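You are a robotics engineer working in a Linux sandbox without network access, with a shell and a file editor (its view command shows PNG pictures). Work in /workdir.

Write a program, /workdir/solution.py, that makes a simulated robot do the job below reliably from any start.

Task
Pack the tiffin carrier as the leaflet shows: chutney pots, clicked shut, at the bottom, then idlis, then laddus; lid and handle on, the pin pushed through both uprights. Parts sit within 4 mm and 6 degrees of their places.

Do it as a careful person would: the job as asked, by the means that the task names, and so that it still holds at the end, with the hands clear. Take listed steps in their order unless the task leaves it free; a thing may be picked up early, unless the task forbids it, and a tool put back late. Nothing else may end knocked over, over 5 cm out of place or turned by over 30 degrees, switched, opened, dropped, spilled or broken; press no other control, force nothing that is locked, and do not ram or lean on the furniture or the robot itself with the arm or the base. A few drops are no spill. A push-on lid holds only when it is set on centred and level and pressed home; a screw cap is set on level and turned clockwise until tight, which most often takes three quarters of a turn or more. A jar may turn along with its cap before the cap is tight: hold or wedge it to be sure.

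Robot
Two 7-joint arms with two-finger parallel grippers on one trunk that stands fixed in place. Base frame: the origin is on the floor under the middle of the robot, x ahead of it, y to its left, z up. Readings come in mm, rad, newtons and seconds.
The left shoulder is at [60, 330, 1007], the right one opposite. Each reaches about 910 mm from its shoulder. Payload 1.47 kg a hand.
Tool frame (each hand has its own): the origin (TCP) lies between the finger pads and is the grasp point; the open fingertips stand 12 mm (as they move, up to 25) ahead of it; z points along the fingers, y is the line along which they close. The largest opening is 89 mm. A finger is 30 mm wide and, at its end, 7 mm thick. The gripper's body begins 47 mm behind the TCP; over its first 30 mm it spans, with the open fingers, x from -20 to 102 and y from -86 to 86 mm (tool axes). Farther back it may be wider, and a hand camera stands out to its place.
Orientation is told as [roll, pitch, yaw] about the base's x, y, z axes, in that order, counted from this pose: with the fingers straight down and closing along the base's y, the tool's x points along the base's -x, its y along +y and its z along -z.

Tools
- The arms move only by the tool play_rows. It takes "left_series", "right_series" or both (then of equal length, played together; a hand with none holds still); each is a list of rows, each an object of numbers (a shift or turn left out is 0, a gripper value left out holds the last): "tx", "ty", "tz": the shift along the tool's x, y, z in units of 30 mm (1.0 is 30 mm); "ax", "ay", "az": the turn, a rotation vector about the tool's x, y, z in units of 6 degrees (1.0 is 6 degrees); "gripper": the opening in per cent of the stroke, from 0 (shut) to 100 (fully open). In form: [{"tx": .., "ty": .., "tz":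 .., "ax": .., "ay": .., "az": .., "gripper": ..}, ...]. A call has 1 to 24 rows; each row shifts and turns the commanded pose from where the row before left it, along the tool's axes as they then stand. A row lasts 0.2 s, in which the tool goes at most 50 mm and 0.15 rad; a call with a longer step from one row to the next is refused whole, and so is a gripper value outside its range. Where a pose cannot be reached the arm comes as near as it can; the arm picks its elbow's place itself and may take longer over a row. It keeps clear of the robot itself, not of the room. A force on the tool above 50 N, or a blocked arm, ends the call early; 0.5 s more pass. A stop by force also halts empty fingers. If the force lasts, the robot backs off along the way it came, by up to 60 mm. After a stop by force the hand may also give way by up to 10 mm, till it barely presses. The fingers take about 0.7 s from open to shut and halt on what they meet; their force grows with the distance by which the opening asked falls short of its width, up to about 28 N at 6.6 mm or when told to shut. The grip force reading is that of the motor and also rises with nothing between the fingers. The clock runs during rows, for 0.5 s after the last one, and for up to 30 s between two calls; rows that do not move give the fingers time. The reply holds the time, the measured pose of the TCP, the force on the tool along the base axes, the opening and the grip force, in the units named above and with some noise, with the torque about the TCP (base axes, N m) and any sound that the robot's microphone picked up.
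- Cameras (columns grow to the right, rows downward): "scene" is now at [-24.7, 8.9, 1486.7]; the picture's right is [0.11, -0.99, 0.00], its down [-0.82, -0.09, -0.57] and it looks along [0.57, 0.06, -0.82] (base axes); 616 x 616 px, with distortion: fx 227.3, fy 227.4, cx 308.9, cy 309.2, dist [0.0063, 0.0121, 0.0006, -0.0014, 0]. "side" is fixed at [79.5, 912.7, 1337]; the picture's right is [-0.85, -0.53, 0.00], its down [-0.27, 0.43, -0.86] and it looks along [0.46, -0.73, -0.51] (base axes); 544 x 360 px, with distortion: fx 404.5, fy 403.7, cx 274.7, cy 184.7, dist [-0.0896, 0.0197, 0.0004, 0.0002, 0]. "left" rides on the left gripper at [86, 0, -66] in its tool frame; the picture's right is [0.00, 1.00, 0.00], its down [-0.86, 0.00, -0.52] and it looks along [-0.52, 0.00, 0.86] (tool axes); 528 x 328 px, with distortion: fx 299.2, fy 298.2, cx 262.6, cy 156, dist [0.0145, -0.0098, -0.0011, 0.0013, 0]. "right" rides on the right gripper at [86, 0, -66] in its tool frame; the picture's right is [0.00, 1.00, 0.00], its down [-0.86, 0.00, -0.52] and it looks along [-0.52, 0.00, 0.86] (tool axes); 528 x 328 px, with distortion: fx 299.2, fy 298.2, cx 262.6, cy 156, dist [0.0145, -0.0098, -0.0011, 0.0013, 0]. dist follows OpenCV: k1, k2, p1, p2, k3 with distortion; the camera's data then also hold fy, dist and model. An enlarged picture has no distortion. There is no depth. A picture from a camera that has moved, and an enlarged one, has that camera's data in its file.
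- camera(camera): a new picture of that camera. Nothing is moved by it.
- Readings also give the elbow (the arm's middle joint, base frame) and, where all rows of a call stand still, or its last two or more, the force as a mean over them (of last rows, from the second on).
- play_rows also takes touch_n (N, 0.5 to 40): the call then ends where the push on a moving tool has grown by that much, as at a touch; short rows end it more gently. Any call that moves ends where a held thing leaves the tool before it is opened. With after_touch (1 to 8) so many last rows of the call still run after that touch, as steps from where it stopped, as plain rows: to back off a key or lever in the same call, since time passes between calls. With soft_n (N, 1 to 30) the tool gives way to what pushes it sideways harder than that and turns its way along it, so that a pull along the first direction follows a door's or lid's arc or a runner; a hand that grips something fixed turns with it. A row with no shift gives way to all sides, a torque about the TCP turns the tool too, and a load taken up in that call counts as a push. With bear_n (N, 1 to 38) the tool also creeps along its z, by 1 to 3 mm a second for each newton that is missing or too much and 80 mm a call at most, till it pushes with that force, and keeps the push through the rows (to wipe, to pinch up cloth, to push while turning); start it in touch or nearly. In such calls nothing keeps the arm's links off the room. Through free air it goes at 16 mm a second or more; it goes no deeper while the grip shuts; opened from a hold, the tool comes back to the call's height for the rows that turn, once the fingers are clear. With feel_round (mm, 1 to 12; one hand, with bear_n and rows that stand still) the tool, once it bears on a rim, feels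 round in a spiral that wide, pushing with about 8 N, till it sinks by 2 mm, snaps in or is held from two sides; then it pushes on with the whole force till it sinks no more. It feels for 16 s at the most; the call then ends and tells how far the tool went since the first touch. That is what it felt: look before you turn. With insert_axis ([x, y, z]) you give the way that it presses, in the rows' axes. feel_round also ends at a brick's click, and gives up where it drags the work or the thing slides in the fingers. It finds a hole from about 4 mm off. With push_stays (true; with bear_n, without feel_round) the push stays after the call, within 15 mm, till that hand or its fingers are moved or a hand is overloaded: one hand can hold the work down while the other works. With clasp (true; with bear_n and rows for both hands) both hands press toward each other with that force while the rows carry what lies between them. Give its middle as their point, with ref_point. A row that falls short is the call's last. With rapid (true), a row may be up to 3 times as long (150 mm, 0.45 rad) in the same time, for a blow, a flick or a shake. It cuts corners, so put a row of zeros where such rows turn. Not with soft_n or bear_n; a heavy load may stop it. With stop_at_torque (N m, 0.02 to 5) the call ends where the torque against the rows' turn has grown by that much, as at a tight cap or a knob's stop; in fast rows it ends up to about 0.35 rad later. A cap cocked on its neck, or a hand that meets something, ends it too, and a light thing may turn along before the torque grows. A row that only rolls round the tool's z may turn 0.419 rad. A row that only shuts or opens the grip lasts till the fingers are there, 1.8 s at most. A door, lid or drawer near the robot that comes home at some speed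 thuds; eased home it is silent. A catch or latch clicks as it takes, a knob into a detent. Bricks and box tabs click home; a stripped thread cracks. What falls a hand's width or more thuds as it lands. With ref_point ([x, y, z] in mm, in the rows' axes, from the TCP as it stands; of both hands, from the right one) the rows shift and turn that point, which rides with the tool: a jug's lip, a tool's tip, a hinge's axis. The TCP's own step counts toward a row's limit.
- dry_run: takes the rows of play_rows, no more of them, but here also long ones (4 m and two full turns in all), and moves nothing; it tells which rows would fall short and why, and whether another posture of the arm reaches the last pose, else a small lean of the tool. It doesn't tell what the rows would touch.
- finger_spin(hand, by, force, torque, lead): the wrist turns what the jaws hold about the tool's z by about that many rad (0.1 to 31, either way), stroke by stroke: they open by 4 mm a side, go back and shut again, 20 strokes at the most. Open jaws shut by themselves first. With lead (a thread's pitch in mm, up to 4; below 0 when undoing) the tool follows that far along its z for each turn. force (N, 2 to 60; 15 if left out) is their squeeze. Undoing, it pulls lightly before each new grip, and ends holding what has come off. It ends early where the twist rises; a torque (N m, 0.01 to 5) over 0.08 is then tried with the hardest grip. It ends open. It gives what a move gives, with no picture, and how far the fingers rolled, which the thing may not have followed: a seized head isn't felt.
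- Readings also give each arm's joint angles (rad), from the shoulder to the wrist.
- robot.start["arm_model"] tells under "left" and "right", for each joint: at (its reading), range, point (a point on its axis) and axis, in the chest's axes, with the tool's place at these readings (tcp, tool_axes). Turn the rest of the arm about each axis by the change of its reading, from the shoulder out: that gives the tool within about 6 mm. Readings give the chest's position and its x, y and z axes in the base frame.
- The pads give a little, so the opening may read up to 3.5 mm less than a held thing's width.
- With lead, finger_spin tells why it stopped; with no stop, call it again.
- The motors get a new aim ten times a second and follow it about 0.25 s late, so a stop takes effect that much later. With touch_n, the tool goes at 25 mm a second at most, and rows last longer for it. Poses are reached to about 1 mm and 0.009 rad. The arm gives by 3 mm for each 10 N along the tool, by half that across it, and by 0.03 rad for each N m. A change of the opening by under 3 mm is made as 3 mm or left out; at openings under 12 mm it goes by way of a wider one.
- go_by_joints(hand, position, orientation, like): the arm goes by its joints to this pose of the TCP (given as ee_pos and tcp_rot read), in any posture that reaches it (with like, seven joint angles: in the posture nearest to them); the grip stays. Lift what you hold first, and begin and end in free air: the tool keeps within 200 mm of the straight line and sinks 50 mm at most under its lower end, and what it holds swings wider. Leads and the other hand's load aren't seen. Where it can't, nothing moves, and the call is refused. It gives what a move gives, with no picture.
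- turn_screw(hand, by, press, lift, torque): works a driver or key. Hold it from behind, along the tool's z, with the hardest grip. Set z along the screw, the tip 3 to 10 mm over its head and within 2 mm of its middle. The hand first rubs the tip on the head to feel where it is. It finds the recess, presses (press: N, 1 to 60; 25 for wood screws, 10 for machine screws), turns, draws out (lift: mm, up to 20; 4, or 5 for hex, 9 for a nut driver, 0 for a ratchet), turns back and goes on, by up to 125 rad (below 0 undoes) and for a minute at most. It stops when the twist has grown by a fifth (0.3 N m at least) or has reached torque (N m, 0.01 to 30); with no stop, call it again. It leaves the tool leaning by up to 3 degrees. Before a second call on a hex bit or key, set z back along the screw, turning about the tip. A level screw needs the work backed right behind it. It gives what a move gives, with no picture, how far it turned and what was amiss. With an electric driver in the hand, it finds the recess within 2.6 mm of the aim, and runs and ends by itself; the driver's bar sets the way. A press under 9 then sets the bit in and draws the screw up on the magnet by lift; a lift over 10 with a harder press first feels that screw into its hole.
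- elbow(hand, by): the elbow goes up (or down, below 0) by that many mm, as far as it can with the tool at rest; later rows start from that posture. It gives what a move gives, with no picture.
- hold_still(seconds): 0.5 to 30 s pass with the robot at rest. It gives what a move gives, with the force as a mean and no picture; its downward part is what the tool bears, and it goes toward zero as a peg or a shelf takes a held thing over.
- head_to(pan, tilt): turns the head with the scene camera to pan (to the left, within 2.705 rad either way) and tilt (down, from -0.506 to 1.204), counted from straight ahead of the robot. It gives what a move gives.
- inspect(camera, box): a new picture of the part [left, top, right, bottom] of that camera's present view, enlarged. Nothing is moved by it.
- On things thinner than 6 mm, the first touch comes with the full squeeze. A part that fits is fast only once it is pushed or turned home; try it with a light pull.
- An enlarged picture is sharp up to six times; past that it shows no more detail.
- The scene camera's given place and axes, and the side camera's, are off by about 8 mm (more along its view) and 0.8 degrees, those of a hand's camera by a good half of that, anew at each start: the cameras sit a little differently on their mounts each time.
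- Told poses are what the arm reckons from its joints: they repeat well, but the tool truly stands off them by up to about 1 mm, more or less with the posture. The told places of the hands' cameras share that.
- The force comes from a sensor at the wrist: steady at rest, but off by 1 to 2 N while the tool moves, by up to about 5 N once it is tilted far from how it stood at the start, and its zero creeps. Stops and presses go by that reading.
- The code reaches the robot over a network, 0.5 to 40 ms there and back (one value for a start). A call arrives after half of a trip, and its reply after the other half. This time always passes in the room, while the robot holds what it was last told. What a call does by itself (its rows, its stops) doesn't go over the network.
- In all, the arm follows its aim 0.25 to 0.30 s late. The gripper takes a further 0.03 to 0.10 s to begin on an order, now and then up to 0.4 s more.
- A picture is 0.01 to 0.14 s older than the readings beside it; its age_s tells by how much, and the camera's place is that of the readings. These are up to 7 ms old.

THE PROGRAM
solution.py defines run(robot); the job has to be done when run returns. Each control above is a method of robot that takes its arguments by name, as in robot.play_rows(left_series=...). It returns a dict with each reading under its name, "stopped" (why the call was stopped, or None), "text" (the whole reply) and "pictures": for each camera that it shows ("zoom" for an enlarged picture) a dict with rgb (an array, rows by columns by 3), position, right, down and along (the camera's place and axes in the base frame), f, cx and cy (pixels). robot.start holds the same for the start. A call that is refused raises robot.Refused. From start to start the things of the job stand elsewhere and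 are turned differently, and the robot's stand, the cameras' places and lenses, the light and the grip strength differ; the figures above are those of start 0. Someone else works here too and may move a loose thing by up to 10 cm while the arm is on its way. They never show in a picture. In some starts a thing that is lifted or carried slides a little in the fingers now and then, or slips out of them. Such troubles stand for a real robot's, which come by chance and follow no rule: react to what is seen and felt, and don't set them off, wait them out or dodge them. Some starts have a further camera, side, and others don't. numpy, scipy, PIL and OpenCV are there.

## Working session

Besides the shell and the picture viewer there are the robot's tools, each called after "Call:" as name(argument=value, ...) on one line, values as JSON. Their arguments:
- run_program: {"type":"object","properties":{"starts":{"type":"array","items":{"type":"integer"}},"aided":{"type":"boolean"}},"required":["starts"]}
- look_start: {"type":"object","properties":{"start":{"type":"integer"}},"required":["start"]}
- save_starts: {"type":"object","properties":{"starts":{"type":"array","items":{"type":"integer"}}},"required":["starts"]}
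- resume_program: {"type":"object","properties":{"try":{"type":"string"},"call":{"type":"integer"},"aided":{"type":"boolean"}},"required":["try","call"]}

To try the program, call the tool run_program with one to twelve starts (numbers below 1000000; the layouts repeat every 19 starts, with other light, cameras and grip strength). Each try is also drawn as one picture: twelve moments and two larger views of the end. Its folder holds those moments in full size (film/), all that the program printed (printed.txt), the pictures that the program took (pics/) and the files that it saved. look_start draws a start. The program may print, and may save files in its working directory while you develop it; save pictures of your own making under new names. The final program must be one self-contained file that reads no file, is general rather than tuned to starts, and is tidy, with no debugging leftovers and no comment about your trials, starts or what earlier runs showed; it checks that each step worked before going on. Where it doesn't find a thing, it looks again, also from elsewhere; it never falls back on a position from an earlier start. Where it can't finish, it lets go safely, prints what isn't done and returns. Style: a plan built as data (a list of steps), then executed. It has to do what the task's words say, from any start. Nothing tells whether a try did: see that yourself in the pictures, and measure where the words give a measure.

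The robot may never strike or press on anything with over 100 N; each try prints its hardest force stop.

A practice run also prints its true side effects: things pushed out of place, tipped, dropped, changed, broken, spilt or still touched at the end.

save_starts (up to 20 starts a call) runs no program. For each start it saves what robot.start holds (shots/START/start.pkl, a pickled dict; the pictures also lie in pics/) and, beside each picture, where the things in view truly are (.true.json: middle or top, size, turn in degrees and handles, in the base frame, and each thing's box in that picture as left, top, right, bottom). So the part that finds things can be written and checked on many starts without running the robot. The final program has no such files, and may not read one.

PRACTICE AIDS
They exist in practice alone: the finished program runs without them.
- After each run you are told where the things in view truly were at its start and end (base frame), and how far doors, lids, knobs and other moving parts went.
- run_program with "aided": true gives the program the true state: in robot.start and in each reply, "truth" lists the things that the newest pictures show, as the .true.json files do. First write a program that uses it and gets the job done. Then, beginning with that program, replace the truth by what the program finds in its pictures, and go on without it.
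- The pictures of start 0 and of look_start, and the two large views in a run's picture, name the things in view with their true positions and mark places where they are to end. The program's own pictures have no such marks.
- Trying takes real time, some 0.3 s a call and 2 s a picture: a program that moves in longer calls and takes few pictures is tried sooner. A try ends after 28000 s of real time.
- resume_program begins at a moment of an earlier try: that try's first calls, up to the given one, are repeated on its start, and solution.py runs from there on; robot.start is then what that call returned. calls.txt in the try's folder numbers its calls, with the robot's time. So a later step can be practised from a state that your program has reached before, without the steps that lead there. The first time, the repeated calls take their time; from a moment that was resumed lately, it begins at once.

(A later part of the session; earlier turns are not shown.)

```bash
cd /workdir; cat src/g_job.py
```

```text
# ---------------------------------------------------------------- the job

ATTEMPTS = 7
CROSS = np.array([[0, 0, 0], [1, 0, 0], [-1, 0, 0], [0, 1, 0], [0, -1, 0]])
NUDGES = {"cap": 1.2 * CROSS, "tin": 1.6 * CROSS, "lid": 1.6 * CROSS, "handle": 1.4 * CROSS}    # tries round the aim
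PIN_STANDOFF = 12.0                            # of its tip from the first upright, while it is lined up
CARRIER_TOP = block([-85, -60, 130], [180, 60, 190], 60)


@dataclass
class Load:
    """A thing in a hand."""
    arm: Arm
    thing: Thing
    inside: Pose                               # the thing in the tool frame

    @property
    def points(self):
        return self.inside(np.vstack(SOLIDS[self.thing.kind])[::5])


class Job:
    """The robot at its table. The public methods are the actions of the plan."""

    def __init__(self, robot):
        readings = dict(robot.start)
        self.arms = [Arm(robot, readings, side) for side in ("left", "right")]
        self.eyes, self.world, self.load = Eyes(robot), None, None
        self.tries = collections.Counter()     # how often each step has been begun
        self.placed = {}                       # for each step, the thing that was let go at its place
        self.done = set()

    # ---- moving about

    def _load_of(self, arm):
        return self.load.points if self.load and self.load.arm is arm else None

    def _fly(self, arm, goal, opening=None):
        """Goes up, across over everything, and down to a pose."""
        world = self.world
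        here, there = (arm.within_reach(max(pose, cruising(world, pose, self._load_of(arm)), key=lambda p: p.p[2]))
                       for pose in (arm.aim, goal))
        arm.roam(here)
        aside = off_wall(world, arm, there)
        arm.roam(off_wall(world, arm, here), aside, opening=opening)
        arm.tuck(-80.0 if aside is there else -15.0)
        arm.roam(there, goal)

    def _park(self, arm):
        home = np.array([380.0, np.sign(arm.shoulder[1]) * 340.0, 1200.0])
        if np.linalg.norm(arm.pose.p - home) < 30.0:
            return
        if self.world is None and abs(arm.aim.p[1]) > 450.0:
            arm.swing_up(home[2] + 60.0)       # the hand may hang over the wall beside the table, or behind it
        goal = tool_pose(home, 120.0 if arm.twist(arm.pose) < 0 else 240.0)
        if self.world:
            self._fly(arm, goal)
        else:
            arm.go(goal)
            arm.tuck()

    def _travel(self, arm, goal, opening=None):
        """Goes to a pose, with the other arm out of the way."""
        for other in self.arms:
            if other is not arm:
                self._park(other)
        if apart(arm.aim.p, goal.p) < 12.0 and arm.aim.angle_to(goal) < 8.0:
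            arm.go(goal, opening=opening)
        else:
            self._fly(arm, goal, opening)

    def _hover(self, arm, tool, higher=0.0, opening=None):
        """Goes to the height of passage over a tool pose."""
        self._travel(arm, arm.within_reach(cruising(self.world, tool, self._load_of(arm)).raised(higher)), opening)

    def clear_hands(self, _step=None):
        for arm in self.arms[::-1]:
            self._park(arm)

    # ---- looking

    def look_at_table(self, step):
        """Calibrates the cameras and finds the things."""
        self.world = None
        self.eyes.mounting.clear()
        self.clear_hands()
        tiles = [self.eyes.by_head(strip) for strip in TABLE_STRIPS]
        self.eyes.learn_tint("scene", tiles)
        front = table_top(tiles, TABLE_HEIGHT)[:, 0].min()
        middle = np.array([np.clip(front + 170.0, 430.0, 530.0) + 25.0 * ((self.tries[step] - 1) % 3), 60.0, TABLE_HEIGHT])
        views, heights = [], []
        for arm in self.arms:
            seen, height = self.eyes.calibrate(arm, middle + [0, np.sign(arm.shoulder[1]) * 235.0, 0])
            views, heights = views + seen[::2], heights + [height]
            self._park(arm)
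        middle[2] = np.mean(heights)
        self.eyes.mounting["scene"] = calibrate_head(tiles, views, middle)
        self.world = World(table_top(tiles, middle[2]))
        self.world.take_in(tiles)
        self._look_around(*SIGNS)
        if not self.world.packed("frame"):
            raise Trouble("the frame was not found")

    def _look_around(self, *kinds):
        """Looks for missing things with the hand cameras, all over the table."""
        world = self.world
        front, right = world.top[:, :2].min(0)
        for x, y in ((330, 120), (330, 450), (130, 450), (130, 120), (130, -100), (130, right + 220), (330, right + 220), (330, -100)):
            if any(world.missing[kind] for kind in kinds):
                for arm, pose in vantages(world, [self.arms[int(y < 0)]], [front + x, y, world.z], 380.0, leans=(20, 0))[:1]:
                    self._travel(arm, pose, STROKE)
                    world.take_in([self.eyes.by_hand(arm)])

    def _survey(self):
        """Finds the carrier and all loose things anew, from the head."""
        self.clear_hands()
        world, tiles = self.world, [self.eyes.by_head(strip) for strip in TABLE_STRIPS]
        frame = world.packed("frame")
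        world.things = world.loose("leaflet") + (world.packed() if world.packed("tin") else [])
        if world.packed() and not world.measure_carrier(tiles, 9.0):
            world.measure_carrier(tiles, 110.0, 45.0)
        world.take_in(tiles)
        if not world.packed():
            world.things += frame
        self._face_frame()

    def _face_frame(self):
        """The frame looks the same from both ends; its x is taken to point to the side of the pin's knob."""
        frame = self.world.frame
        if not self.world.packed("pot") and abs(wrap(frame.pose.yaw - CARRIER_YAW)) > 90.0:
            frame.pose = frame.pose * standing([0, 0, 0], 180.0)

    def _picture(self, arm, clouds, margin):
        """A hand camera's picture of these solids, with the hand's load left out."""
        view = self.eyes.by_hand(arm, surround(clouds, margin))
        if self._load_of(arm) is not None:
            view.hide([(view.tool * self.load.inside)(cloud) for cloud in SOLIDS[self.load.thing.kind]], 1.5)
        return view

    def _look_at_carrier(self, arm, reach=7.0, turn=4.0):
        """Measures the carrier from where the hand is. Returns the picture."""
        world = self.world
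        clouds = [world.tier.pose(circle(TIN_OUTER, TIN_HEIGHT if world.tier.kind == "tin" else 4.0, 1.0))]
        if arm.pose.p[2] > world.skyline:
            clouds.append(world.frame.pose(block([-64, -8, 170], [64, 8, 180])))
        view = self._picture(arm, clouds, reach)
        if not world.measure_carrier([view], reach, turn):
            raise Trouble("the carrier is not where it was")
        return view

    def _overlook(self, step):
        """Measures the carrier from above, from another side at each try of the step. Returns the picture."""
        choice = vantages(self.world, self.arms, self.world.frame.pose.p + 120.0 * UP, 260.0)
        arm, pose = choice[2 * (self.tries[step] - 1) % max(len(choice), 1)]
        self._travel(arm, pose, STROKE)
        return self._look_at_carrier(arm)

    def _find(self, arm, thing, reach=8.0, turn=6.0):
        """Measures a thing from where the hand is. Returns whether it was there."""
        return self.world.find(self._picture(arm, thing.solids, reach + 6.0), thing, reach, turn)

    def _measure_load(self):
        """Checks that the load is still held, and looks how a hard one sits in the fingers."""
        load = self.load
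        kind, grip = load.thing.kind, GRIPS[load.thing.kind]
        if not self._holding():
            raise Trouble(f"the {kind} slipped from the fingers")
        if kind in FOOD:
            return
        view = self.eyes.by_hand(load.arm, surround([load.arm.pose(load.points)], 6.0))
        pivot = standing(view.tool([0, 0, tip_ahead(grip.width) - grip.tips]), tool_angles(view.tool)[0])
        pose, sureness = in_fingers(view, kind, view.tool * load.inside, pivot)
        if sureness < 0.22:
            raise Trouble(f"the {kind} is not in the fingers as it should be")
        before, load.inside = load.inside, view.tool.inverse() * pose
        if kind in SMALL and (abs(load.inside.p[2] - before.p[2]) > 2.0 or load.inside.angle_to(before) > 3.0):
            raise Trouble(f"the {kind} slid in the fingers")

    # ---- taking and giving

    def _close(self, arm, kind):
        """Shuts the fingers on a thing: fully on a hard one, and on food till they just hold it."""
        width = GRIPS[kind].width
        if kind not in FOOD:
            arm.grip(0.0, wait=1)
            if abs(arm.width - width) > (2.0 if kind == "frame" else 3.5):
                raise Trouble(f"the fingers did not close on the {kind}")
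            return
        asked = width - 2.0
        for _ in range(8):
            arm.grip(asked, wait=3)
            squeeze = self._steady_squeeze(arm)
            if squeeze > 1.1:
                return
            asked -= 1.0 if squeeze < 0.4 else 0.6
            arm.grip(asked + 9.0)              # the fingers make no step as small as that
        raise Trouble(f"the fingers did not find the {kind}")

    @staticmethod
    def _steady_squeeze(arm):
        before = arm.squeeze
        for _ in range(4):
            arm.force()
            if abs(arm.squeeze - before) < 0.6:
                break
            before = arm.squeeze
        return arm.squeeze

    def _holding(self):
        arm, kind = self.load.arm, self.load.thing.kind
        return arm.squeeze > 0.5 and arm.width > GRIPS[kind].width - (9.0 if kind in FOOD else 4.0)

    def _pick(self, move):
        arm, thing = move.arm, move.thing
        self._travel(arm, (thing.pose * move.grasp).raised(LIFT), move.opening)
        if not self._find(arm, thing):
            raise Trouble(f"the {thing.kind} is not where it was")
        goal = thing.pose * move.grasp
        if arm.feel(goal, via=[goal.raised(LIFT - 8.0)]) > 2.5:
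            raise Trouble(f"the fingers met something on their way to the {thing.kind}")
        self._close(arm, thing.kind)
        inside = arm.pose.inverse() * thing.pose
        inside.p[1] = move.grasp.inverse().p[1]                  # the fingers have centred it
        self.load = Load(arm, thing, inside)
        arm.go(arm.aim.raised(LIFT), speed=120.0)
        if not self._holding():
            raise Trouble(f"the {thing.kind} slipped from the fingers")

    def _let_go(self, height):
        """Lets go of the load, which rests at that height, and lifts the hand off."""
        load, self.load = self.load, None
        pose = load.arm.pose * load.inside
        self.world.note(load.thing, standing([*pose.p[:2], height], pose.yaw))
        load.arm.grip(load.arm.width + GRIPS[load.thing.kind].release, wait=1)
        load.arm.go(load.arm.within_reach(load.arm.aim.raised(LIFT)), speed=120.0)

    def _set_down(self, place):
        """Sets the load down at a place where it can stand."""
        arm, soft = self.load.arm, self.load.thing.kind in FOOD
        goal = place * self.load.inside.inverse()
        self._travel(arm, goal.raised(LIFT))
        arm.feel(goal, 2.5 if soft else 4.0, beyond=0.0 if soft else 3.0)
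        self._let_go(place.p[2])

    def empty_hands(self):
        """Lifts the hands out of where they are, and puts back what they hold."""
        for arm in self.arms:
            arm.aim = arm.pose
            if self.world and self.world.packed() and arm.aim.p[2] < self.world.skyline + 20.0:
                if self._load_of(arm) is None and arm.squeeze > 0.5:
                    arm.grip(arm.width + 6.0, wait=1)
                arm.follow(arm.route(arm.within_reach(arm.aim.raised(30.0)), speed=80.0))
        if self.load and self._holding():
            self._set_down(self.load.thing.pose)
        self.load = None

    def recover(self):
        """Gets ready for another try."""
        self.empty_hands()
        if self.world and self.world.packed():
            self._survey()

    # ---- standing the carrier

    def stand_carrier(self, _step):
        """Carries the frame, with what is in it, to where both hands can work on it."""
        world, goal = self.world, carrier_spot(self.world, self.arms)
        if apart(goal.p, world.frame.pose.p) > 1.0 or abs(wrap(goal.yaw - world.frame.pose.yaw, 180)) > 8.0:
            for looked in (False, True):
                plan = plan_carry(world, self.arms, goal)
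                if plan is None:
                    raise Trouble("no hand can carry the frame")
                arm, hold, way = plan
                self._hover(arm, way[0] * hold, 0.0 if looked else 30.0, GRIPS["frame"].room)
                self._look_at_carrier(arm)
            start = world.frame.pose * hold
            if arm.feel(start, via=[start.raised(36.0)]) > 2.5:
                raise Trouble("the fingers met something on their way to the upright")
            self._close(arm, "frame")
            try:
                arm.drive(arm.route(start.raised(6.0), speed=20.0) + [(pose * hold).raised(6.0) for pose in way[1:]])
            finally:
                arm.feel(arm.aim.raised(start.p[2] - arm.aim.p[2] - 1.0), beyond=6.0)
                arm.grip(GRIPS["frame"].room, wait=1)
                moved = arm.pose * hold.inverse()
                world.move_carrier(world.frame, standing([*moved.p[:2], world.z], moved.yaw))
            self._hover(arm, arm.aim, 30.0)
            self._look_at_carrier(arm, 9.0, 8.0)
        self._face_frame()

    # ---- packing

    def _choose(self, step, arms):
        """The easiest way for one of these arms to do a step; a thing that is out of reach is fetched first."""
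        world, seat = self.world, self.world.seat(step)
        if step not in self.placed and not world.loose(step.kind):
            self._look_around(step.kind)
        things = [self.placed[step]] if step in self.placed else world.loose(step.kind)
        if not things:
            raise Trouble(f"no {step.kind} was found")
        things.sort(key=lambda thing: apart(thing.pose.p, seat.p))
        for thing in things:
            if move := plan_move(world, arms, thing, seat):
                return move
        for place in free_spots(world, self.arms, things[0])[:12:3] if step not in self.placed else ():
            fetch = plan_move(world, self.arms, things[0], place)
            if fetch and plan_move(world, arms, Thing(step.kind, place * fetch.spin), seat):
                self._pick(fetch)
                self._set_down(place * fetch.spin)
                if move := plan_move(world, arms, things[0], seat):
                    return move
        if not world.packed("lid"):
            self.stand_carrier(step)
        raise Trouble(f"no hand can bring the {step.kind} to its place")

    def _aim(self, step, move):
        """The tool's pose that puts the load in its place."""
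        seat = self.world.seat(step)
        if step.kind == "cap" and not (pot := self.world.pot_at(seat)).shut:
            seat = Pose([*self.world.room_for_cap(pot), seat.p[2]], seat.R)
        return seat * move.spin * self.load.inside.inverse()

    def _sight(self, step, move):
        """Measures the load and its place from where the hand is."""
        arm, world = move.arm, self.world
        self._measure_load()
        self._look_at_carrier(arm)
        if step.kind == "cap" and arm.pose.p[2] < world.skyline and not (pot := world.pot_at(world.seat(step))).shut:
            self._find(arm, pot, 3.0, 0.0)
        if clearance(self._aim(step, move), hand_boxes(round(arm.width)), np.vstack(world.frame.solids)) < -1.0:
            raise Trouble(f"the {step.kind} has turned in the fingers too far for the hand to pass the uprights")

    def _lower(self, step, move):
        """Lowers the load into its place, trying a little aside where it rests too high. Returns whether it is down."""
        arm, seat, via = move.arm, self._aim(step, move), []
        if step.kind in SMALL:
            inward, clear = self.world.inward(step.kind, self.world.seat(step)), SOLIDS[step.kind][0][:, 2].max() + 3.0
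            arm.settle(seat.raised(LIFT - 5.0).shifted(inward))
            via = [seat.raised(clear + 4.0).shifted(inward), seat.raised(clear)]
        if step.kind in FOOD:                  # it may hang a little lower in the light grip
            return arm.feel(seat.raised(0.5), 2.5, via=via) < 6.5
        for nudge in NUDGES.get(step.kind, CROSS[:1]):
            goal = seat.shifted(turned(tool_angles(seat)[0]) @ nudge)
            if not via:
                arm.settle(goal.raised(arm.aim.p[2] - goal.p[2]))
            short, via = arm.feel(goal, beyond=6.0, via=via), []
            if short < 3.0 or (step.kind in SMALL and short > 9.0):
                return short < 3.0
            arm.go(arm.aim.raised(6.0), speed=60.0)
        return False

    def _snap_shut(self, arm, cap):
        """Presses a cap that lies on its pot home with the shut fingers. Returns whether it clicked."""
        yaw, lean, _ = tool_angles(arm.aim)
        tool = tool_pose(cap.pose([0, 0, CAP_HEIGHT]), yaw, lean) * Pose([np.clip(2.0 * lean, -10, 10), 0, -tip_ahead(0.0)])
        self._travel(arm, tool.raised(LIFT), 0.0)
        snapped = -5.0 < arm.feel(tool, beyond=6.0) < 3.5 and arm.press(28.0)
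        arm.go(arm.aim.raised(LIFT), speed=120.0)
        return snapped

    def _release(self, step):
        """Lets go of the load at the step's place."""
        self.placed[step], self.load.thing.packed = self.load.thing, True
        self._let_go(self.world.seat(step).p[2])

    def _bring(self, step):
        """Takes a thing to the step's place; a cap is clicked shut there."""
        world, move = self.world, self._choose(step, self.arms)
        arm = move.arm
        if step.kind not in SMALL:
            self._hover(arm, world.seat(step) * move.spin * move.grasp, 25.0, 60.0)
            self._look_at_carrier(arm)
        self._pick(move)
        for _ in range(2):
            self._hover(arm, self._aim(step, move))
            self._sight(step, move)
            if step.kind in SMALL:
                self._travel(arm, self._aim(step, move).raised(LIFT))
                self._sight(step, move)
            if self._lower(step, move):
                break
        else:
            raise Trouble(f"the {step.kind} does not go down into its place")
        if step.kind == "cap":
            pot = world.pot_at(world.seat(step))
            pot.shut = pot.shut or arm.press(20.0)
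            self._release(step)
            pot.shut = pot.shut or self._snap_shut(arm, move.thing)
        else:
            self._release(step)

    def _near_seat(self, step):
        """Whether a step's thing is near enough to its place; later tries may use up more of the 4 mm."""
        off = apart(self.placed[step].pose.p, self.world.seat(step).p)
        return off < min(2.75 + 0.25 * self.tries[step], 3.9)

    def _in_place(self, step):
        """Looks whether the step's thing sits in its place. Its neighbours' steps are undone where they do not."""
        world, thing, view = self.world, self.placed[step], self._overlook(step)
        if step.kind not in SMALL:
            return (thing is world.tier or world.find(view, thing, 3.0, 2.0)) and self._near_seat(step)
        for other, neighbour in self.placed.items():
            if other is not step and neighbour in world.contents and world.find(view, neighbour) and not self._near_seat(other):
                self.done.discard(other)
        if not (world.find(view, thing) or world.find(view, thing, reach=None)):
            world.things.remove(self.placed.pop(step))
            return False
        return self._near_seat(step) and (step.kind != "cap" or world.pot_at(world.seat(step)).shut)

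    def pack(self, step):
        """Sees to it that a thing sits in its place in the carrier."""
        world = self.world
        if step.kind in SMALL and step not in self.placed and self.tries[step] > 1 and world.missing[step.kind]:
            self.placed[step] = Thing(step.kind, world.seat(step), packed=True)        # it may have fallen into the tin
            world.things.append(self.placed[step])
        if step in self.placed and self._in_place(step):
            return
        if step.kind in SMALL or step not in self.placed:
            self._bring(step)
            if self._in_place(step):
                return
        raise Trouble(f"the {step.kind} is not seen to sit in its place")

    # ---- the pin

    def _watch(self):
        """Pictures of the carrier's top from the head and from the left hand; the carrier is measured in them."""
        world, (watcher, holder) = self.world, self.arms
        hand = [holder.pose(block(*corners, 8.0)) for corners in hand_boxes(round(holder.width))]
        choice = vantages(world, [watcher], world.frame.pose([30, 0, HOLE_HEIGHT]), 300.0, range(180, 281, 20), (0, 15, 30))
        choice = [pose for _, pose in choice if clearance(pose, hand_boxes(STROKE), np.vstack(hand)) > 15.0]
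        if not choice:
            raise Trouble("the left hand finds no place to watch the pin from")
        self._fly(watcher, choice[0], STROKE)
        top = world.frame.pose(CARRIER_TOP)
        views = [view.without(hand) for view in (self.eyes.by_hand(watcher, top), self.eyes.by_head(top))]
        if not world.measure_carrier(views):
            raise Trouble("the carrier is not where it was")
        return views

    def _measure_pin(self):
        """Measures how the pin sits in the fingers. Returns the frame's pose as the same pictures show it."""
        world, load, views = self.world, self.load, self._watch()
        outline = functools.partial(upright_outline, above=HOLE_HEIGHT - 5.5)
        frame, support, _ = fit(views, outline, world.frame.pose, (2, 2, 2, 0, 0, 2))
        grasp, pin = load.arm.pose.p, load.arm.pose * load.inside
        pins = [Pose(grasp, pin.R @ turned(pitch=pitch) @ pin.R.T) * pin.shifted(-grasp) for pitch in np.arange(-12, 12.1, 0.75)]
        pin = search(views[1], shaft_outline, pins, square(9.0, 1.5, [UP]))
        pin, pin_support, _ = fit(views, shaft_outline, pin, (3, 3, 3, 0, 3, 3))
        if min(support, pin_support) < 0.3:
            raise Trouble("the pin and the holes are not seen clearly")
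        load.inside = load.arm.pose.inverse() * pin
        return frame

    def _thread(self, arm, start, goal):
        """Pushes the pin gently to its goal, or draws it back if it meets something. Returns whether it is through."""
        length, along, free = np.linalg.norm(goal.p - start.p), unit(goal.p - start.p), arm.force()
        holes = PIN_STANDOFF + np.array([0.0, 2 * UPRIGHT])
        depths = [depth for depth in np.arange(0, length, 1.5) if depth % 4.5 == 0 or np.abs(depth - holes).min() < 7.0]
        way = [start.shifted(depth * along) for depth in [*depths, length]]
        with contextlib.suppress(*FAULTS):
            for _ in range(6):
                if not arm.follow([pose for pose in way if (pose.p - arm.pose.p) @ along > 0.5], touch_n=2.5):
                    self._watch()
                    return True
                if (free - arm.force()) @ along > 2.0:
                    break
        arm.go(start, speed=60.0)
        return False

    def _insert(self, step):
        """Takes the pin with the right hand and pushes it through, under the eye of the left."""
        world, arm = self.world, self.arms[1]
        move = self._choose(step, [arm])
        self._hover(arm, world.seat(step) * move.spin * move.grasp, 25.0, 60.0)
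        self._look_at_carrier(arm)
        self._pick(move)
        drawn = Pose([step.spot.p[0] - PIN_TIP - UPRIGHT - PIN_STANDOFF, 0, 0])
        self._travel(arm, world.seat(step) * drawn * self.load.inside.inverse())
        for _ in range(5):
            seat = self._measure_pin() * step.spot
            start, goal = (pose * self.load.inside.inverse() for pose in (seat * drawn, seat))
            lined_up = np.linalg.norm(start.p - arm.pose.p) < 5.0 and start.angle_to(arm.pose) < 2.0
            arm.settle(start)
            if lined_up and self._thread(arm, start, goal):
                return self._release(step)
        raise Trouble("the pin does not go through the uprights")

    def lock(self, step):
        """Sees to it that the pin is through both uprights."""
        if step not in self.placed:
            self._insert(step)
        self._park(self.arms[1])
        views = [view.without(solids_of(self.world.packed("handle"))[1:2]) for view in self._watch()]
        seat, pin = self.world.seat(step), self.placed[step]
        pose = search(views[1], pin_outline, [seat], square(20.0, 1.5, [seat.R[:, 0]]))
        pin.pose, support, _ = fit(views, pin_outline, pose, (5, 1, 1, 0, 0, 1))
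        if support < 0.3 or not self._near_seat(step) or pin.pose.angle_to(seat) > 3.0:
            raise Trouble("the pin is not seen to sit in its place")


# ---------------------------------------------------------------- the plan

@dataclass(frozen=True, eq=False)
class Step:
    name: str
    action: object
    kind: str = None
    spot: Pose = None                          # the thing's place in the frame


def tin(level):
    return Step(f"put tin {level + 1} in the frame", Job.pack, "tin", Pose([0, 0, FRAME_FLOOR + level * TIN_PITCH]))


def three(verb, kind, level, radius, over_floor=0.0):
    height = FRAME_FLOOR + level * TIN_PITCH + TIN_FLOOR + over_floor
    return [Step(f"{verb} {kind} {number}", Job.pack, kind, standing(radius * heading(azimuth) + height * UP, azimuth))
            for number, azimuth in enumerate((90, 210, 330), 1)]


PLAN = [
    Step("look at the table", Job.look_at_table),
    Step("stand the frame within reach", Job.stand_carrier),
    tin(0),
    *three("pack", "pot", 0, 29.6),
    *three("click on", "cap", 0, 29.6, POT_HEIGHT - 5.0),
    Step("stand the carrier within reach of the tray", Job.stand_carrier),
    tin(1),
    *three("pack", "idli", 1, 29.3),
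    tin(2),
    *three("pack", "laddu", 2, 24.0),
    Step("put the lid on", Job.pack, "lid", Pose([0, 0, 135.0])),
    Step("put the handle on", Job.pack, "handle", Pose([0, 0, 154.0])),
    Step("push the pin through", Job.lock, "pin", standing([82.2, 0, HOLE_HEIGHT], 180.0)),
    Step("clear the hands", Job.clear_hands),
]


def attempt(job, step, after_trouble):
    """Tries a step once. Returns whether it is done."""
    job.tries[step] += 1
    try:
        if after_trouble:
            job.recover()
        step.action(job, step)
    except FAULTS as fault:
        print(f"{step.name}: {fault}")
        return False
    job.done.add(step)
    return True


def carry_out(job, plan):
    """Works on the first step that is not done, till none is left or one has failed too often. Returns those left."""
    well = True
    while (left := [step for step in plan if step not in job.done]) and job.tries[left[0]] < ATTEMPTS:
        well = attempt(job, left[0], after_trouble=not well)
    return left


def run(robot):
    job = Job(robot)
    left = carry_out(job, PLAN)
    if not left:
        print("The carrier is packed.")
        return
    for action in (job.empty_hands, job.clear_hands):
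        with contextlib.suppress(*FAULTS):
            action()
    print("Not done:", "; ".join(step.name for step in left))
```

```bash
cd /workdir; cat src/e_world.py src/f_plan.py
```

```text
# ---------------------------------------------------------------- the cameras and what they have seen

TABLE_HEIGHT = 740.0                           # a first guess; the calibration measures it
HEAD_TURN = {"pan": 0.1, "tilt": 0.95}
TABLE_STRIPS = [block([230, y0, TABLE_HEIGHT], [930, y1, TABLE_HEIGHT], 400) for y0, y1 in ((-660, -160), (-220, 300), (240, 760))]
CALIBRATION_LOOKS = ((380, 60, 0), (370, 60, 20), (370, 180, 20), (390, 180, 0), (370, 300, 20), (380, 300, 0))
MARGINS = {"frame": 2.0, "leaflet": 8.0, "wall": 8.0}            # that the hand keeps from these things
INWARD = {"pot": 2.0, "cap": 3.0, "idli": 3.0}                   # off the tin's wall, while passing its rim


class Eyes:
    """Takes enlarged pictures, and knows how each camera sits and how it shows the table."""

    def __init__(self, robot):
        self.robot, self.lenses = robot, dict(robot.start["pictures"])
        self.mounting, self.tint, self.head = {}, {}, None

    def take(self, camera, box=None, **corrections):
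        rows, columns = self.lenses[camera]["rgb"].shape[:2]
        box = [0, 0, columns, rows] if box is None else [int(round(side)) for side in box]
        picture = self.robot.inspect(camera=camera, box=box)["pictures"]["zoom"]
        return View({**picture, **corrections}, self.mounting.get(camera), self.tint.get(camera))

    def box_round(self, camera, where, points):
        """The part of a camera's view that just holds the points, with the camera at that pose."""
        lens = self.lenses[camera]
        size = np.array(lens["rgb"].shape[1::-1], float)
        local = (where * self.mounting.get(camera, Pose([0, 0, 0]))).inverse()(points)
        spots = np.array([lens["cx"], lens["cy"]]) + lens["f"] * local[:, :2] / np.maximum(local[:, 2:], 1.0)
        low, high = np.clip(spots.min(0), 0, size), np.clip(spots.max(0), 0, size)
        half = size * np.clip(((high - low) / size).max(), 1 / 6, 1.0) / 2
        middle = np.clip((low + high) / 2, half, size - half)
        return [*(middle - half), *(middle + half)]

    def by_head(self, points):
        """The head camera's picture of the points."""
        if self.head is None:
            self.robot.head_to(**HEAD_TURN)
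            self.head = self.take("scene").told
        return self.take("scene", self.box_round("scene", self.head, points))

    def by_hand(self, arm, points=None, box=None):
        """A hand camera's picture of the points, or of a box of its view, with the fingers left out."""
        part = box if points is None else self.box_round(arm.side, arm.pose * LENS, points)
        view = self.take(arm.side, part, position=arm.pose(LENS.p))
        view.tool, view.opening = view.told * LENS.inverse(), arm.width
        if box is None:
            view.hide([view.tool(block(*corners, 100)) for corners in finger_boxes(arm.width)], 0.5)
        return view

    def learn_tint(self, camera, views):
        self.tint[camera] = table_colour([view.rgb for view in views])
        for view in views:
            view.table = self.tint[camera]

    def calibrate(self, arm, target):
        """Calibrates an arm's camera over a spot of the table. Returns the views and the table's height."""
        views, fingers = [], None
        for distance, yaw, lean in CALIBRATION_LOOKS[::1 if arm.twist(arm.pose) < 0 else -1]:
            arm.go(viewpoint(target, distance, yaw, lean), opening=60.0)
            views.append(self.by_hand(arm, box=[44, 0, 484, 273]))
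            fingers = fingers or self.by_hand(arm, box=[114, 140, 414, 328])
            arm.tuck()
        self.learn_tint(arm.side, views)
        self.mounting[arm.side], height = calibrate_hand(views, fingers, target)
        return views, height


def surround(clouds, margin):
    """The points of these clouds, spread out by a margin."""
    return np.vstack([cloud + margin * heading(angle) for cloud in clouds for angle in range(0, 360, 60)])


def solids_of(things):
    return [solid for thing in things for solid in thing.solids]


class World:
    """The table and the things on it."""

    def __init__(self, top):
        self.top, self.things = top, []
        self.wall = Thing("wall", standing([600, top[:, 1].min() + 5.0, self.z]))

    @property
    def z(self):
        return self.top[0, 2]

    def loose(self, kind):
        return [thing for thing in self.things if thing.kind == kind and not thing.packed]

    def packed(self, *kinds):
        return [thing for thing in self.things if thing.packed and (not kinds or thing.kind in kinds)]

    @property
    def frame(self):
        return self.packed("frame")[0]

    @property
    def tier(self):
        """The uppermost of the frame, the tins in it and the lid."""
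        return max(self.packed("frame", "tin", "lid"), key=lambda thing: thing.pose.p[2])

    @property
    def contents(self):
        """What is to be seen in the uppermost tin."""
        covered = [self.pot_at(cap.pose) for cap in self.packed("cap")]
        return [thing for thing in self.packed(*SMALL) if thing.pose.p[2] > self.tier.pose.p[2] and thing not in covered]

    @property
    def missing(self):
        """How many of each kind are not accounted for."""
        return {kind: sign.count - sum(thing.kind == kind for thing in self.things) for kind, sign in SIGNS.items()}

    @property
    def skyline(self):
        return self.z + (FRAME_HEIGHT + 34.0 if self.packed("handle") else FRAME_HEIGHT)

    def from_wall(self, place):
        return place[1] - self.wall.pose.p[1]

    def obstacles(self, place, but=None):
        """The things round a place, the nearest first: the points of each, and the margin to keep from them."""
        found = []
        for thing in [*self.things, self.wall]:
            cloud = np.vstack(thing.solids)
            cloud = cloud[np.linalg.norm((cloud - place)[:, :2], axis=1) < 100.0 + 1.2 * (cloud[:, 2] - place[2])]
            if len(cloud) and thing is not but:
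                found.append((cloud, MARGINS.get(thing.kind, 0.0)))
        return sorted(found, key=lambda entry: np.linalg.norm(entry[0] - place - 40.0 * UP, axis=1).min())

    def room_chart(self, but):
        """A chart of how far each spot of the table lies from its edge and from all things but these."""
        chart = Chart(self.top.min(0) - 10, self.top.max(0) + 10, 2.0)
        free = cv2.fillConvexPoly(np.zeros(chart.shape, np.uint8), np.int32((self.top[:, :2] - chart.low) / 2.0), 1)
        for thing in self.things:
            if thing not in but:
                cv2.fillConvexPoly(free, np.int32(np.round((thing.footprint - chart.low) / 2.0)), 0)
        room = 2.0 * cv2.distanceTransform(free, cv2.DIST_L2, 5)
        return lambda places: sample(room, (np.asarray(places)[..., :2] - chart.low) / 2.0)

    # ---- places in the carrier

    def seat(self, step):
        """Where a step's thing belongs. A tin has some play in the frame, and what lies in it shares that."""
        share = 0.5 if step.kind in FOOD else 1.0 if step.kind in SMALL else 0.0
        play = (self.tier.pose.p - self.frame.pose.p) * [1, 1, 0]
        return self.frame.pose.shifted(share * play) * step.spot

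    def inward(self, kind, place):
        return INWARD.get(kind, 0.0) * heading(bearing(self.tier.pose.p - place.p))

    def pot_at(self, place):
        return min(self.packed("pot"), key=lambda pot: apart(pot.pose.p, place.p))

    def room_for_cap(self, pot):
        """The spot near a pot's middle at which a cap best clears its neighbours and the tin's wall."""
        def away(thing):
            return np.linalg.norm((spots - thing.pose.p)[:, :2], axis=1)

        spots = pot.pose.p + square(3.0, 0.15)
        gaps = [away(other) - 2 * CAP_RADIUS for other in self.packed("pot") if other is not pot]
        gaps = np.array([TIN_INNER - CAP_RADIUS - away(self.tier), *gaps])
        return spots[np.argmin(0.3 * away(pot) ** 2 + np.sum(np.minimum(gaps - 1.0, 0) ** 2, 0)), :2]

    # ---- measuring

    def note(self, thing, pose):
        """Notes where a thing is; a shut pot goes with its cap."""
        if thing.kind == "cap" and thing.packed and (pot := self.pot_at(thing.pose)).shut:
            pot.pose = standing([*pose.p[:2], pot.pose.p[2]])
        thing.pose = pose

    def find(self, view, thing, reach=8.0, turn=6.0):
        """Measures a thing near where it was, or, with no reach, anywhere in its tin. Returns whether it was seen."""
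        pose = thing.pose if reach else Pose([*self.tier.pose.p[:2], thing.pose.p[2]], thing.pose.R)
        if thing.packed and thing.kind in SMALL:
            limit = apart(pose.p, view.camera.p) + 10.0 if reach else np.inf
            view = view.without(solids_of(other for other in self.contents if other is not thing
                                          and other.pose.p[2] > pose.p[2] - 2 and apart(other.pose.p, view.camera.p) < limit), 0.5)
            view.confine(self.tier.pose(circle(TIN_INNER - 1.0, TIN_HEIGHT)))
        pose, sureness = locate([view], thing.kind, pose, reach or 36.0, turn)
        seen = sureness > max(0.3, 0.6 * SIGNS[thing.kind].sure)
        if seen:
            self.note(thing, pose)
        return seen

    def move_carrier(self, thing, pose):
        """Notes that a packed thing is now at that pose, and all others with it."""
        change = standing(pose.p, pose.yaw) * standing(thing.pose.p, thing.pose.yaw).inverse()
        for other in self.packed():
            other.pose = change * other.pose

    def measure_carrier(self, views, reach=6.0, turn=4.0):
        """Measures the carrier by its uppermost tier and its uprights. Returns whether it was there."""
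        tier, frame = self.tier, self.frame
        views = [view.without(solids_of(self.packed("handle", "pin")), 0.5) for view in views]
        outline = {"frame": disc_outline, "tin": rim_outline, "lid": lid_outline}[tier.kind]
        pose, support, share = centre(views, outline, tier.pose, reach)
        if support < (0.3 if reach < 20.0 else 0.4) or share * len(views) < 0.15:
            return False
        self.move_carrier(tier, pose)
        above = FRAME_FLOOR if tier is frame else pose.p[2] - self.z + (TIN_HEIGHT if tier.kind == "tin" else 6.0)
        outline, pose = functools.partial(upright_outline, above=above), frame.pose
        tops = [pose(block([x, -7, 174], [x, 7, FRAME_HEIGHT])) for x in (-UPRIGHT, UPRIGHT)]
        shows_turn = tier is frame or all(best_view(views, top).shows(top).mean() > 0.4 for top in tops)
        if shows_turn:
            pose = search(best_view(views, np.vstack(tops)), outline, spun(pose, turn, 1.0))
        play = 0.01 if tier is frame else 1.0
        pose, support, share = fit(views, outline, pose, (play, play, 0, 0, 0, 3.0 if shows_turn else 0.01), reach=2.0)
        if support > 0.3 and share * len(views) > 0.25:
            self.move_carrier(frame, Pose(frame.pose.p, pose.R))
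            frame.pose = pose
        return True

    def take_in(self, views):
        """Adds the missing things that the views show."""
        for view in views:
            view.hide(solids_of(self.packed() + self.loose("leaflet")), 2.0)
        for thing in scan(views, self.top, self.missing, self.things):
            thing.packed = thing.kind == "frame"
            self.things.append(thing)
        for tray, kind in itertools.product(self.loose("tray"), FOOD):
            for food in self.loose(kind):
                food.pose = Pose([*food.pose.p[:2], self.z + TRAY_FLOOR * (tray.gap_to(food.pose.p) < 0)], tray.pose.R)
# ---------------------------------------------------------------- planning grasps

LIFT = 55.0                                    # every grasp is entered and left by this much of straight way
EASY_REACH = 620.0                             # from a shoulder, seen from above
CARRIER_YAW = -90.0                            # the pin then goes in from the right
ALL_ROUND = tuple(range(0, 360, 15))


@dataclass(frozen=True)
class Grip:
    """How a kind of thing is held."""
    width: float
    height: float                              # of the grasp point, over the thing's origin
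    tips: float                                # how far the fingertips reach past the grasp point
    stations: tuple = ((0, 0, 0),)             # x and y of the grasp point, and the tool's yaw
    spins: tuple = ALL_ROUND                   # turns that leave the thing as it was
    leans: tuple = (0, -4, 4, -8, 8, -12, 12, -16, 16, -22, 22)
    rolls: tuple = (0,)
    shifts: tuple = (0,)                       # of the fingers along their own width
    ground: float = -99.0                      # the fingertips' corners stay above this height
    room: float = 16.0                         # the fingers come down this much wider than the thing
    release: float = 16.0                      # and let go this much wider

    def holds(self):
        """The ways to hold the thing, as the tool's pose in the thing's frame."""
        for (x, y, yaw), lean, roll, shift in itertools.product(self.stations, self.leans, self.rolls, self.shifts):
            hold = tool_pose([x, y, self.height], yaw, lean, roll) * Pose([shift, 0, self.tips - tip_ahead(self.width)])
            lowest = hold([[-15, 0, tip_ahead(self.width)], [15, 0, tip_ahead(self.width)]])[:, 2].min()
            yield hold.raised(max(0.0, self.ground - lowest))


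FACETS = 90.0 + 11.25 * np.arange(-2.5, 3)     # a tin's wall is made of flat strips; the fingers take one by its middle
RIM_STATIONS = tuple((*(56.2 * heading(azimuth))[:2], azimuth + side) for azimuth in FACETS for side in (-90, 90))
GRIPS = {
    "frame": Grip(3, 162, 14, ((UPRIGHT, 0, 90), (UPRIGHT, 0, -90)), (0, 180), (0, -10, 10, -20, 20), room=26),
    "tin": Grip(5.2, 36, 12, RIM_STATIONS, (0, 180), (0, -10, 10, -20, 20), room=22),
    "pot": Grip(44, 22, 8, shifts=(-3, 3), release=4),
    "cap": Grip(49.5, 4, 3, shifts=(-3, 3), ground=0.8, room=14, release=3.6),
    "idli": Grip(48, 13, 7, spins=tuple(range(0, 360, 36)), shifts=(-2.5, 2.5), ground=4, room=9, release=4),
    "laddu": Grip(38, 17, 7, spins=tuple(range(0, 360, 36)), shifts=(-4, 4), room=10, release=4),
    "lid": Grip(48, 15, 3.5, leans=(0, -6, 6, -12, 12), ground=10),
    "handle": Grip(18, BAR_HEIGHT, 15, spins=(0, 180), leans=(0, -10, 10), rolls=(0, -10, 10, -20, 20), room=20),
    "pin": Grip(16, 0, 13, ((-5, 0, 180),), (0,), (0, -10, 10, -20, 20), (0, -10, 10, -20, 20), ground=-14, room=18, release=12),
}


@dataclass
class Move:
    """One thing's way from where it is to a place."""
    arm: Arm
    thing: Thing
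    grasp: Pose                                # the tool in the thing's frame
    opening: float                             # of the fingers as they come down on it
    spin: Pose                                 # the thing in the frame of its place
    cost: float


def clearance(tool, boxes, cloud):
    """How far the points stay from these boxes of the tool frame; below 0 some lie inside."""
    local = np.float32(tool.R.T @ (cloud - tool.p).T)
    local = local[:, np.all((local.T > boxes[:, 0].min(0) - 20) & (local.T < boxes[:, 1].max(0) + 20), 1)]
    if local.size == 0:
        return 20.0
    middles, halves = np.float32(boxes.mean(1)).T, np.float32(boxes[:, 1] - boxes[:, 0]).T / 2
    outside = np.abs(local[:, None] - middles[..., None]) - halves[..., None]
    deepest = float(outside.max(0).min())
    return deepest if deepest < 0 else float(np.sqrt(np.sum(np.maximum(outside, 0) ** 2, 0).min()))


@functools.lru_cache(maxsize=32)
def hand_boxes(opening):
    return np.vstack([finger_boxes(opening), BODY_BOXES])


def cruising(world, tool, load=None):
    """The tool's pose raised till the fingers, and a load given in the tool frame, pass over everything."""
    points = block([-16, -40, 0], [16, 40, 25], 100) if load is None else np.vstack([load, [0, 0, 25]])
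    return tool.raised(world.skyline + 13.0 - tool(points)[:, 2].min())


def off_wall(world, arm, tool):
    """The tool's pose, swung about the shoulder till the arm has room to turn without its elbow meeting the wall."""
    swings = [tool] + [arm.swung(tool, UP, angle) for angle in range(3, 46, 3)]
    return next((pose for pose in swings if world.from_wall(pose.p) > 380.0 or pose.p[2] > world.z + WALL_HEIGHT), swings[-1])


def reaches(world, arm, tool):
    """How easily an arm reaches a pose with its wrist clear of the wall: below 0 it does not."""
    return min(arm.slack(tool), 2 * (world.from_wall(tool([0, 0, -WRIST_BACK])) - WRIST_BULGE - 10.0))


def crowding(tool, boxes, obstacles, give=0.0):
    """How tight it is for the hand among the obstacles, of which those without a margin may give way by so much."""
    cost = 0.0
    for cloud, margin in obstacles:
        gap = clearance(tool, boxes, cloud) - margin
        if gap < (0.0 if margin else -give):
            return np.inf
        cost += max(0.0, 8.0 / (gap + 2.0) - 0.5) if gap > 0 else 3.5 - 3.0 * gap
    return cost


def straining(world, arm, tool, load, obstacles):
    """How hard it is for an arm to come down to a tool pose with that load; infinite where it cannot."""
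    slack = min(reaches(world, arm, tool), arm.slack(tool.raised(LIFT)))
    if slack < 3.0:
        return np.inf
    high, cost = cruising(world, tool, load), 40.0 / (slack + 5.0)
    inward = arm.within_reach(high).p - high.p
    if not inward.any():
        return cost
    boxes = np.vstack([hand_boxes(60.0), [[load.min(0), load.max(0)]]])
    return cost + 0.02 * np.linalg.norm(inward) + crowding(tool.raised(LIFT + 10).shifted(inward), boxes, obstacles)


def plan_move(world, arms, thing, place):
    """The least awkward way to bring a thing to a place in one grasp, or None."""
    def cheapest(pose, turns, opening, obstacles, give, budget):
        """For each arm, the cost and the turn of the best way to hold the thing at that pose."""
        choice, boxes = {arm: (budget[arm], None) for arm in arms if budget[arm] > 0}, hand_boxes(opening)
        for turn in (standing([0, 0, 0], angle) for angle in turns if choice):
            tool = pose * turn * hold
            tight = crowding(tool, boxes, obstacles, give)
            for arm in (arm for arm in choice if tight < choice[arm][0]):
                cost = tight + straining(world, arm, tool, load, obstacles)
                choice[arm] = (cost, turn) if cost < choice[arm][0] else choice[arm]
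        return {arm: found for arm, found in choice.items() if found[1]}

    grip, best = GRIPS[thing.kind], None
    at_pick, at_place = world.obstacles(thing.pose.p, thing), world.obstacles(place.p, thing)
    if thing.kind in INWARD and world.frame.gap_to(place.p) < 0:
        at_place += [(cloud - world.inward(thing.kind, place), 1.0) for cloud, margin in at_place if margin]
    spins = ALL_ROUND if thing.kind in ROUND else grip.spins
    opening = grip.width + (grip.release if thing.packed else grip.room)
    arms = [arm for arm in arms if max(apart(pose.p, arm.shoulder) for pose in (thing.pose, place)) < 860.0]
    for hold in grip.holds():
        load, ceiling = hold.inverse()(np.vstack(SOLIDS[thing.kind])[::5]), best.cost if best else 1e3
        base = {arm: 0.08 * hold.tilt + 0.01 * max(0.0, apart(thing.pose.p, arm.shoulder) - 500.0) for arm in arms}
        budget = {arm: ceiling - base[arm] for arm in arms}
        placing = cheapest(place, spins, grip.width + grip.release, at_place, 2.5, budget)
        budget = {arm: ceiling - base[arm] - placing[arm][0] if arm in placing else 0.0 for arm in arms}
        for arm, (picking, at) in cheapest(thing.pose, grip.spins, opening, at_pick, 0.5, budget).items():
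            cost = base[arm] + placing[arm][0] + picking
            if best is None or cost < best.cost:
                best = Move(arm, thing, at * hold, opening, placing[arm][1] * at.inverse(), cost)
    return best


def free_spots(world, arms, thing):
    """Places on the table where a thing could be set down to be taken anew, the best first."""
    places = world.frame.pose.p + square(300, 20)
    room = world.room_chart([thing])(places) - np.linalg.norm(np.vstack(SOLIDS[thing.kind])[:, :2], axis=1).max()
    stretch = np.array([max(apart(place, arm.shoulder) for arm in arms) for place in places])
    costs = np.maximum(stretch - EASY_REACH, 0) + 3 * np.maximum(30 - room, 0) + 0.1 * np.linalg.norm(places - thing.pose.p, axis=1)
    return [standing(places[k], CARRIER_YAW).raised(14.0 * (thing.kind == "pin")) for k in np.argsort(costs) if room[k] > 8.0]


def carrier_spot(world, arms):
    """Where the carrier should stand for both hands to work on it; the way there has to be free."""
    start = world.frame.pose.p
    room = world.room_chart(world.packed())
    places = start + square(200, 5)
    ways = start + np.linspace(0, 1, 25)[:, None, None] * (places - start)
    radius = 68.0 if world.packed("tin") else 64.5
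    free = room(ways).min(0) >= min(radius + 4.0, room(start[None])[0] - 0.5)
    costs = sum(np.maximum(np.linalg.norm((places - arm.shoulder)[:, :2], axis=1) - EASY_REACH, 0) ** 2 / 50 for arm in arms)
    costs += np.maximum(radius + 25 - room(places), 0) ** 2 / 20 + 0.05 * np.linalg.norm(places - start, axis=1)
    costs[len(places) // 2] -= 12.0
    return standing(places[np.where(free, costs, np.inf).argmin()], CARRIER_YAW)


def plan_carry(world, arms, goal):
    """The arm, its hold on an upright, and the carrier's poses on the way to goal; or None."""
    start, grip, best = world.frame.pose, GRIPS["frame"], (np.inf, None)
    obstacles = [np.vstack(thing.solids) for thing in world.things if not thing.packed]
    for turn in (wrap(goal.yaw - start.yaw, 180), wrap(goal.yaw - start.yaw + 180, 360)):
        rows = max(np.linalg.norm(goal.p - start.p) / 10.0, abs(turn) / 4.0)
        way = [standing(start.p + s * (goal.p - start.p), start.yaw + s * turn) for s in [0, *gently(rows)]]
        for arm, hold, spin in itertools.product(arms, grip.holds(), grip.spins):
            hold = standing([0, 0, 0], spin) * hold
            tools = [pose * hold for pose in way]
            slack = min(reaches(world, arm, tool) for tool in [*tools[::2], tools[0].raised(40), tools[-1].raised(40)])
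            cost = 40.0 / (slack + 5.0) + 0.15 * hold.tilt + 0.01 * abs(turn) if slack > 3.0 else np.inf
            if cost < best[0] and min(clearance(tool, hand_boxes(30), c) for tool in tools[::3] for c in obstacles) > 8.0:
                best = (cost, (arm, hold, way))
    return best[1]


def vantages(world, arms, target, distance, yaws=range(0, 360, 20), leans=(20,)):
    """Arms and tool poses from which a hand camera sees a target; first those that are near and easy to reach."""
    found = []
    for arm, yaw, lean in itertools.product(arms, yaws, leans):
        pose = viewpoint(target, distance, yaw, lean)
        slack = reaches(world, arm, pose)
        if slack > 8.0 and cruising(world, pose).p[2] < pose.p[2]:
            way = 0.3 * np.linalg.norm(pose.p - arm.aim.p) + 0.5 * abs(arm.twist(pose) - arm.twist(arm.aim))
            found.append((way + 1000.0 / slack, arm, pose))
    return [entry[1:] for entry in sorted(found, key=lambda entry: entry[0])]
```

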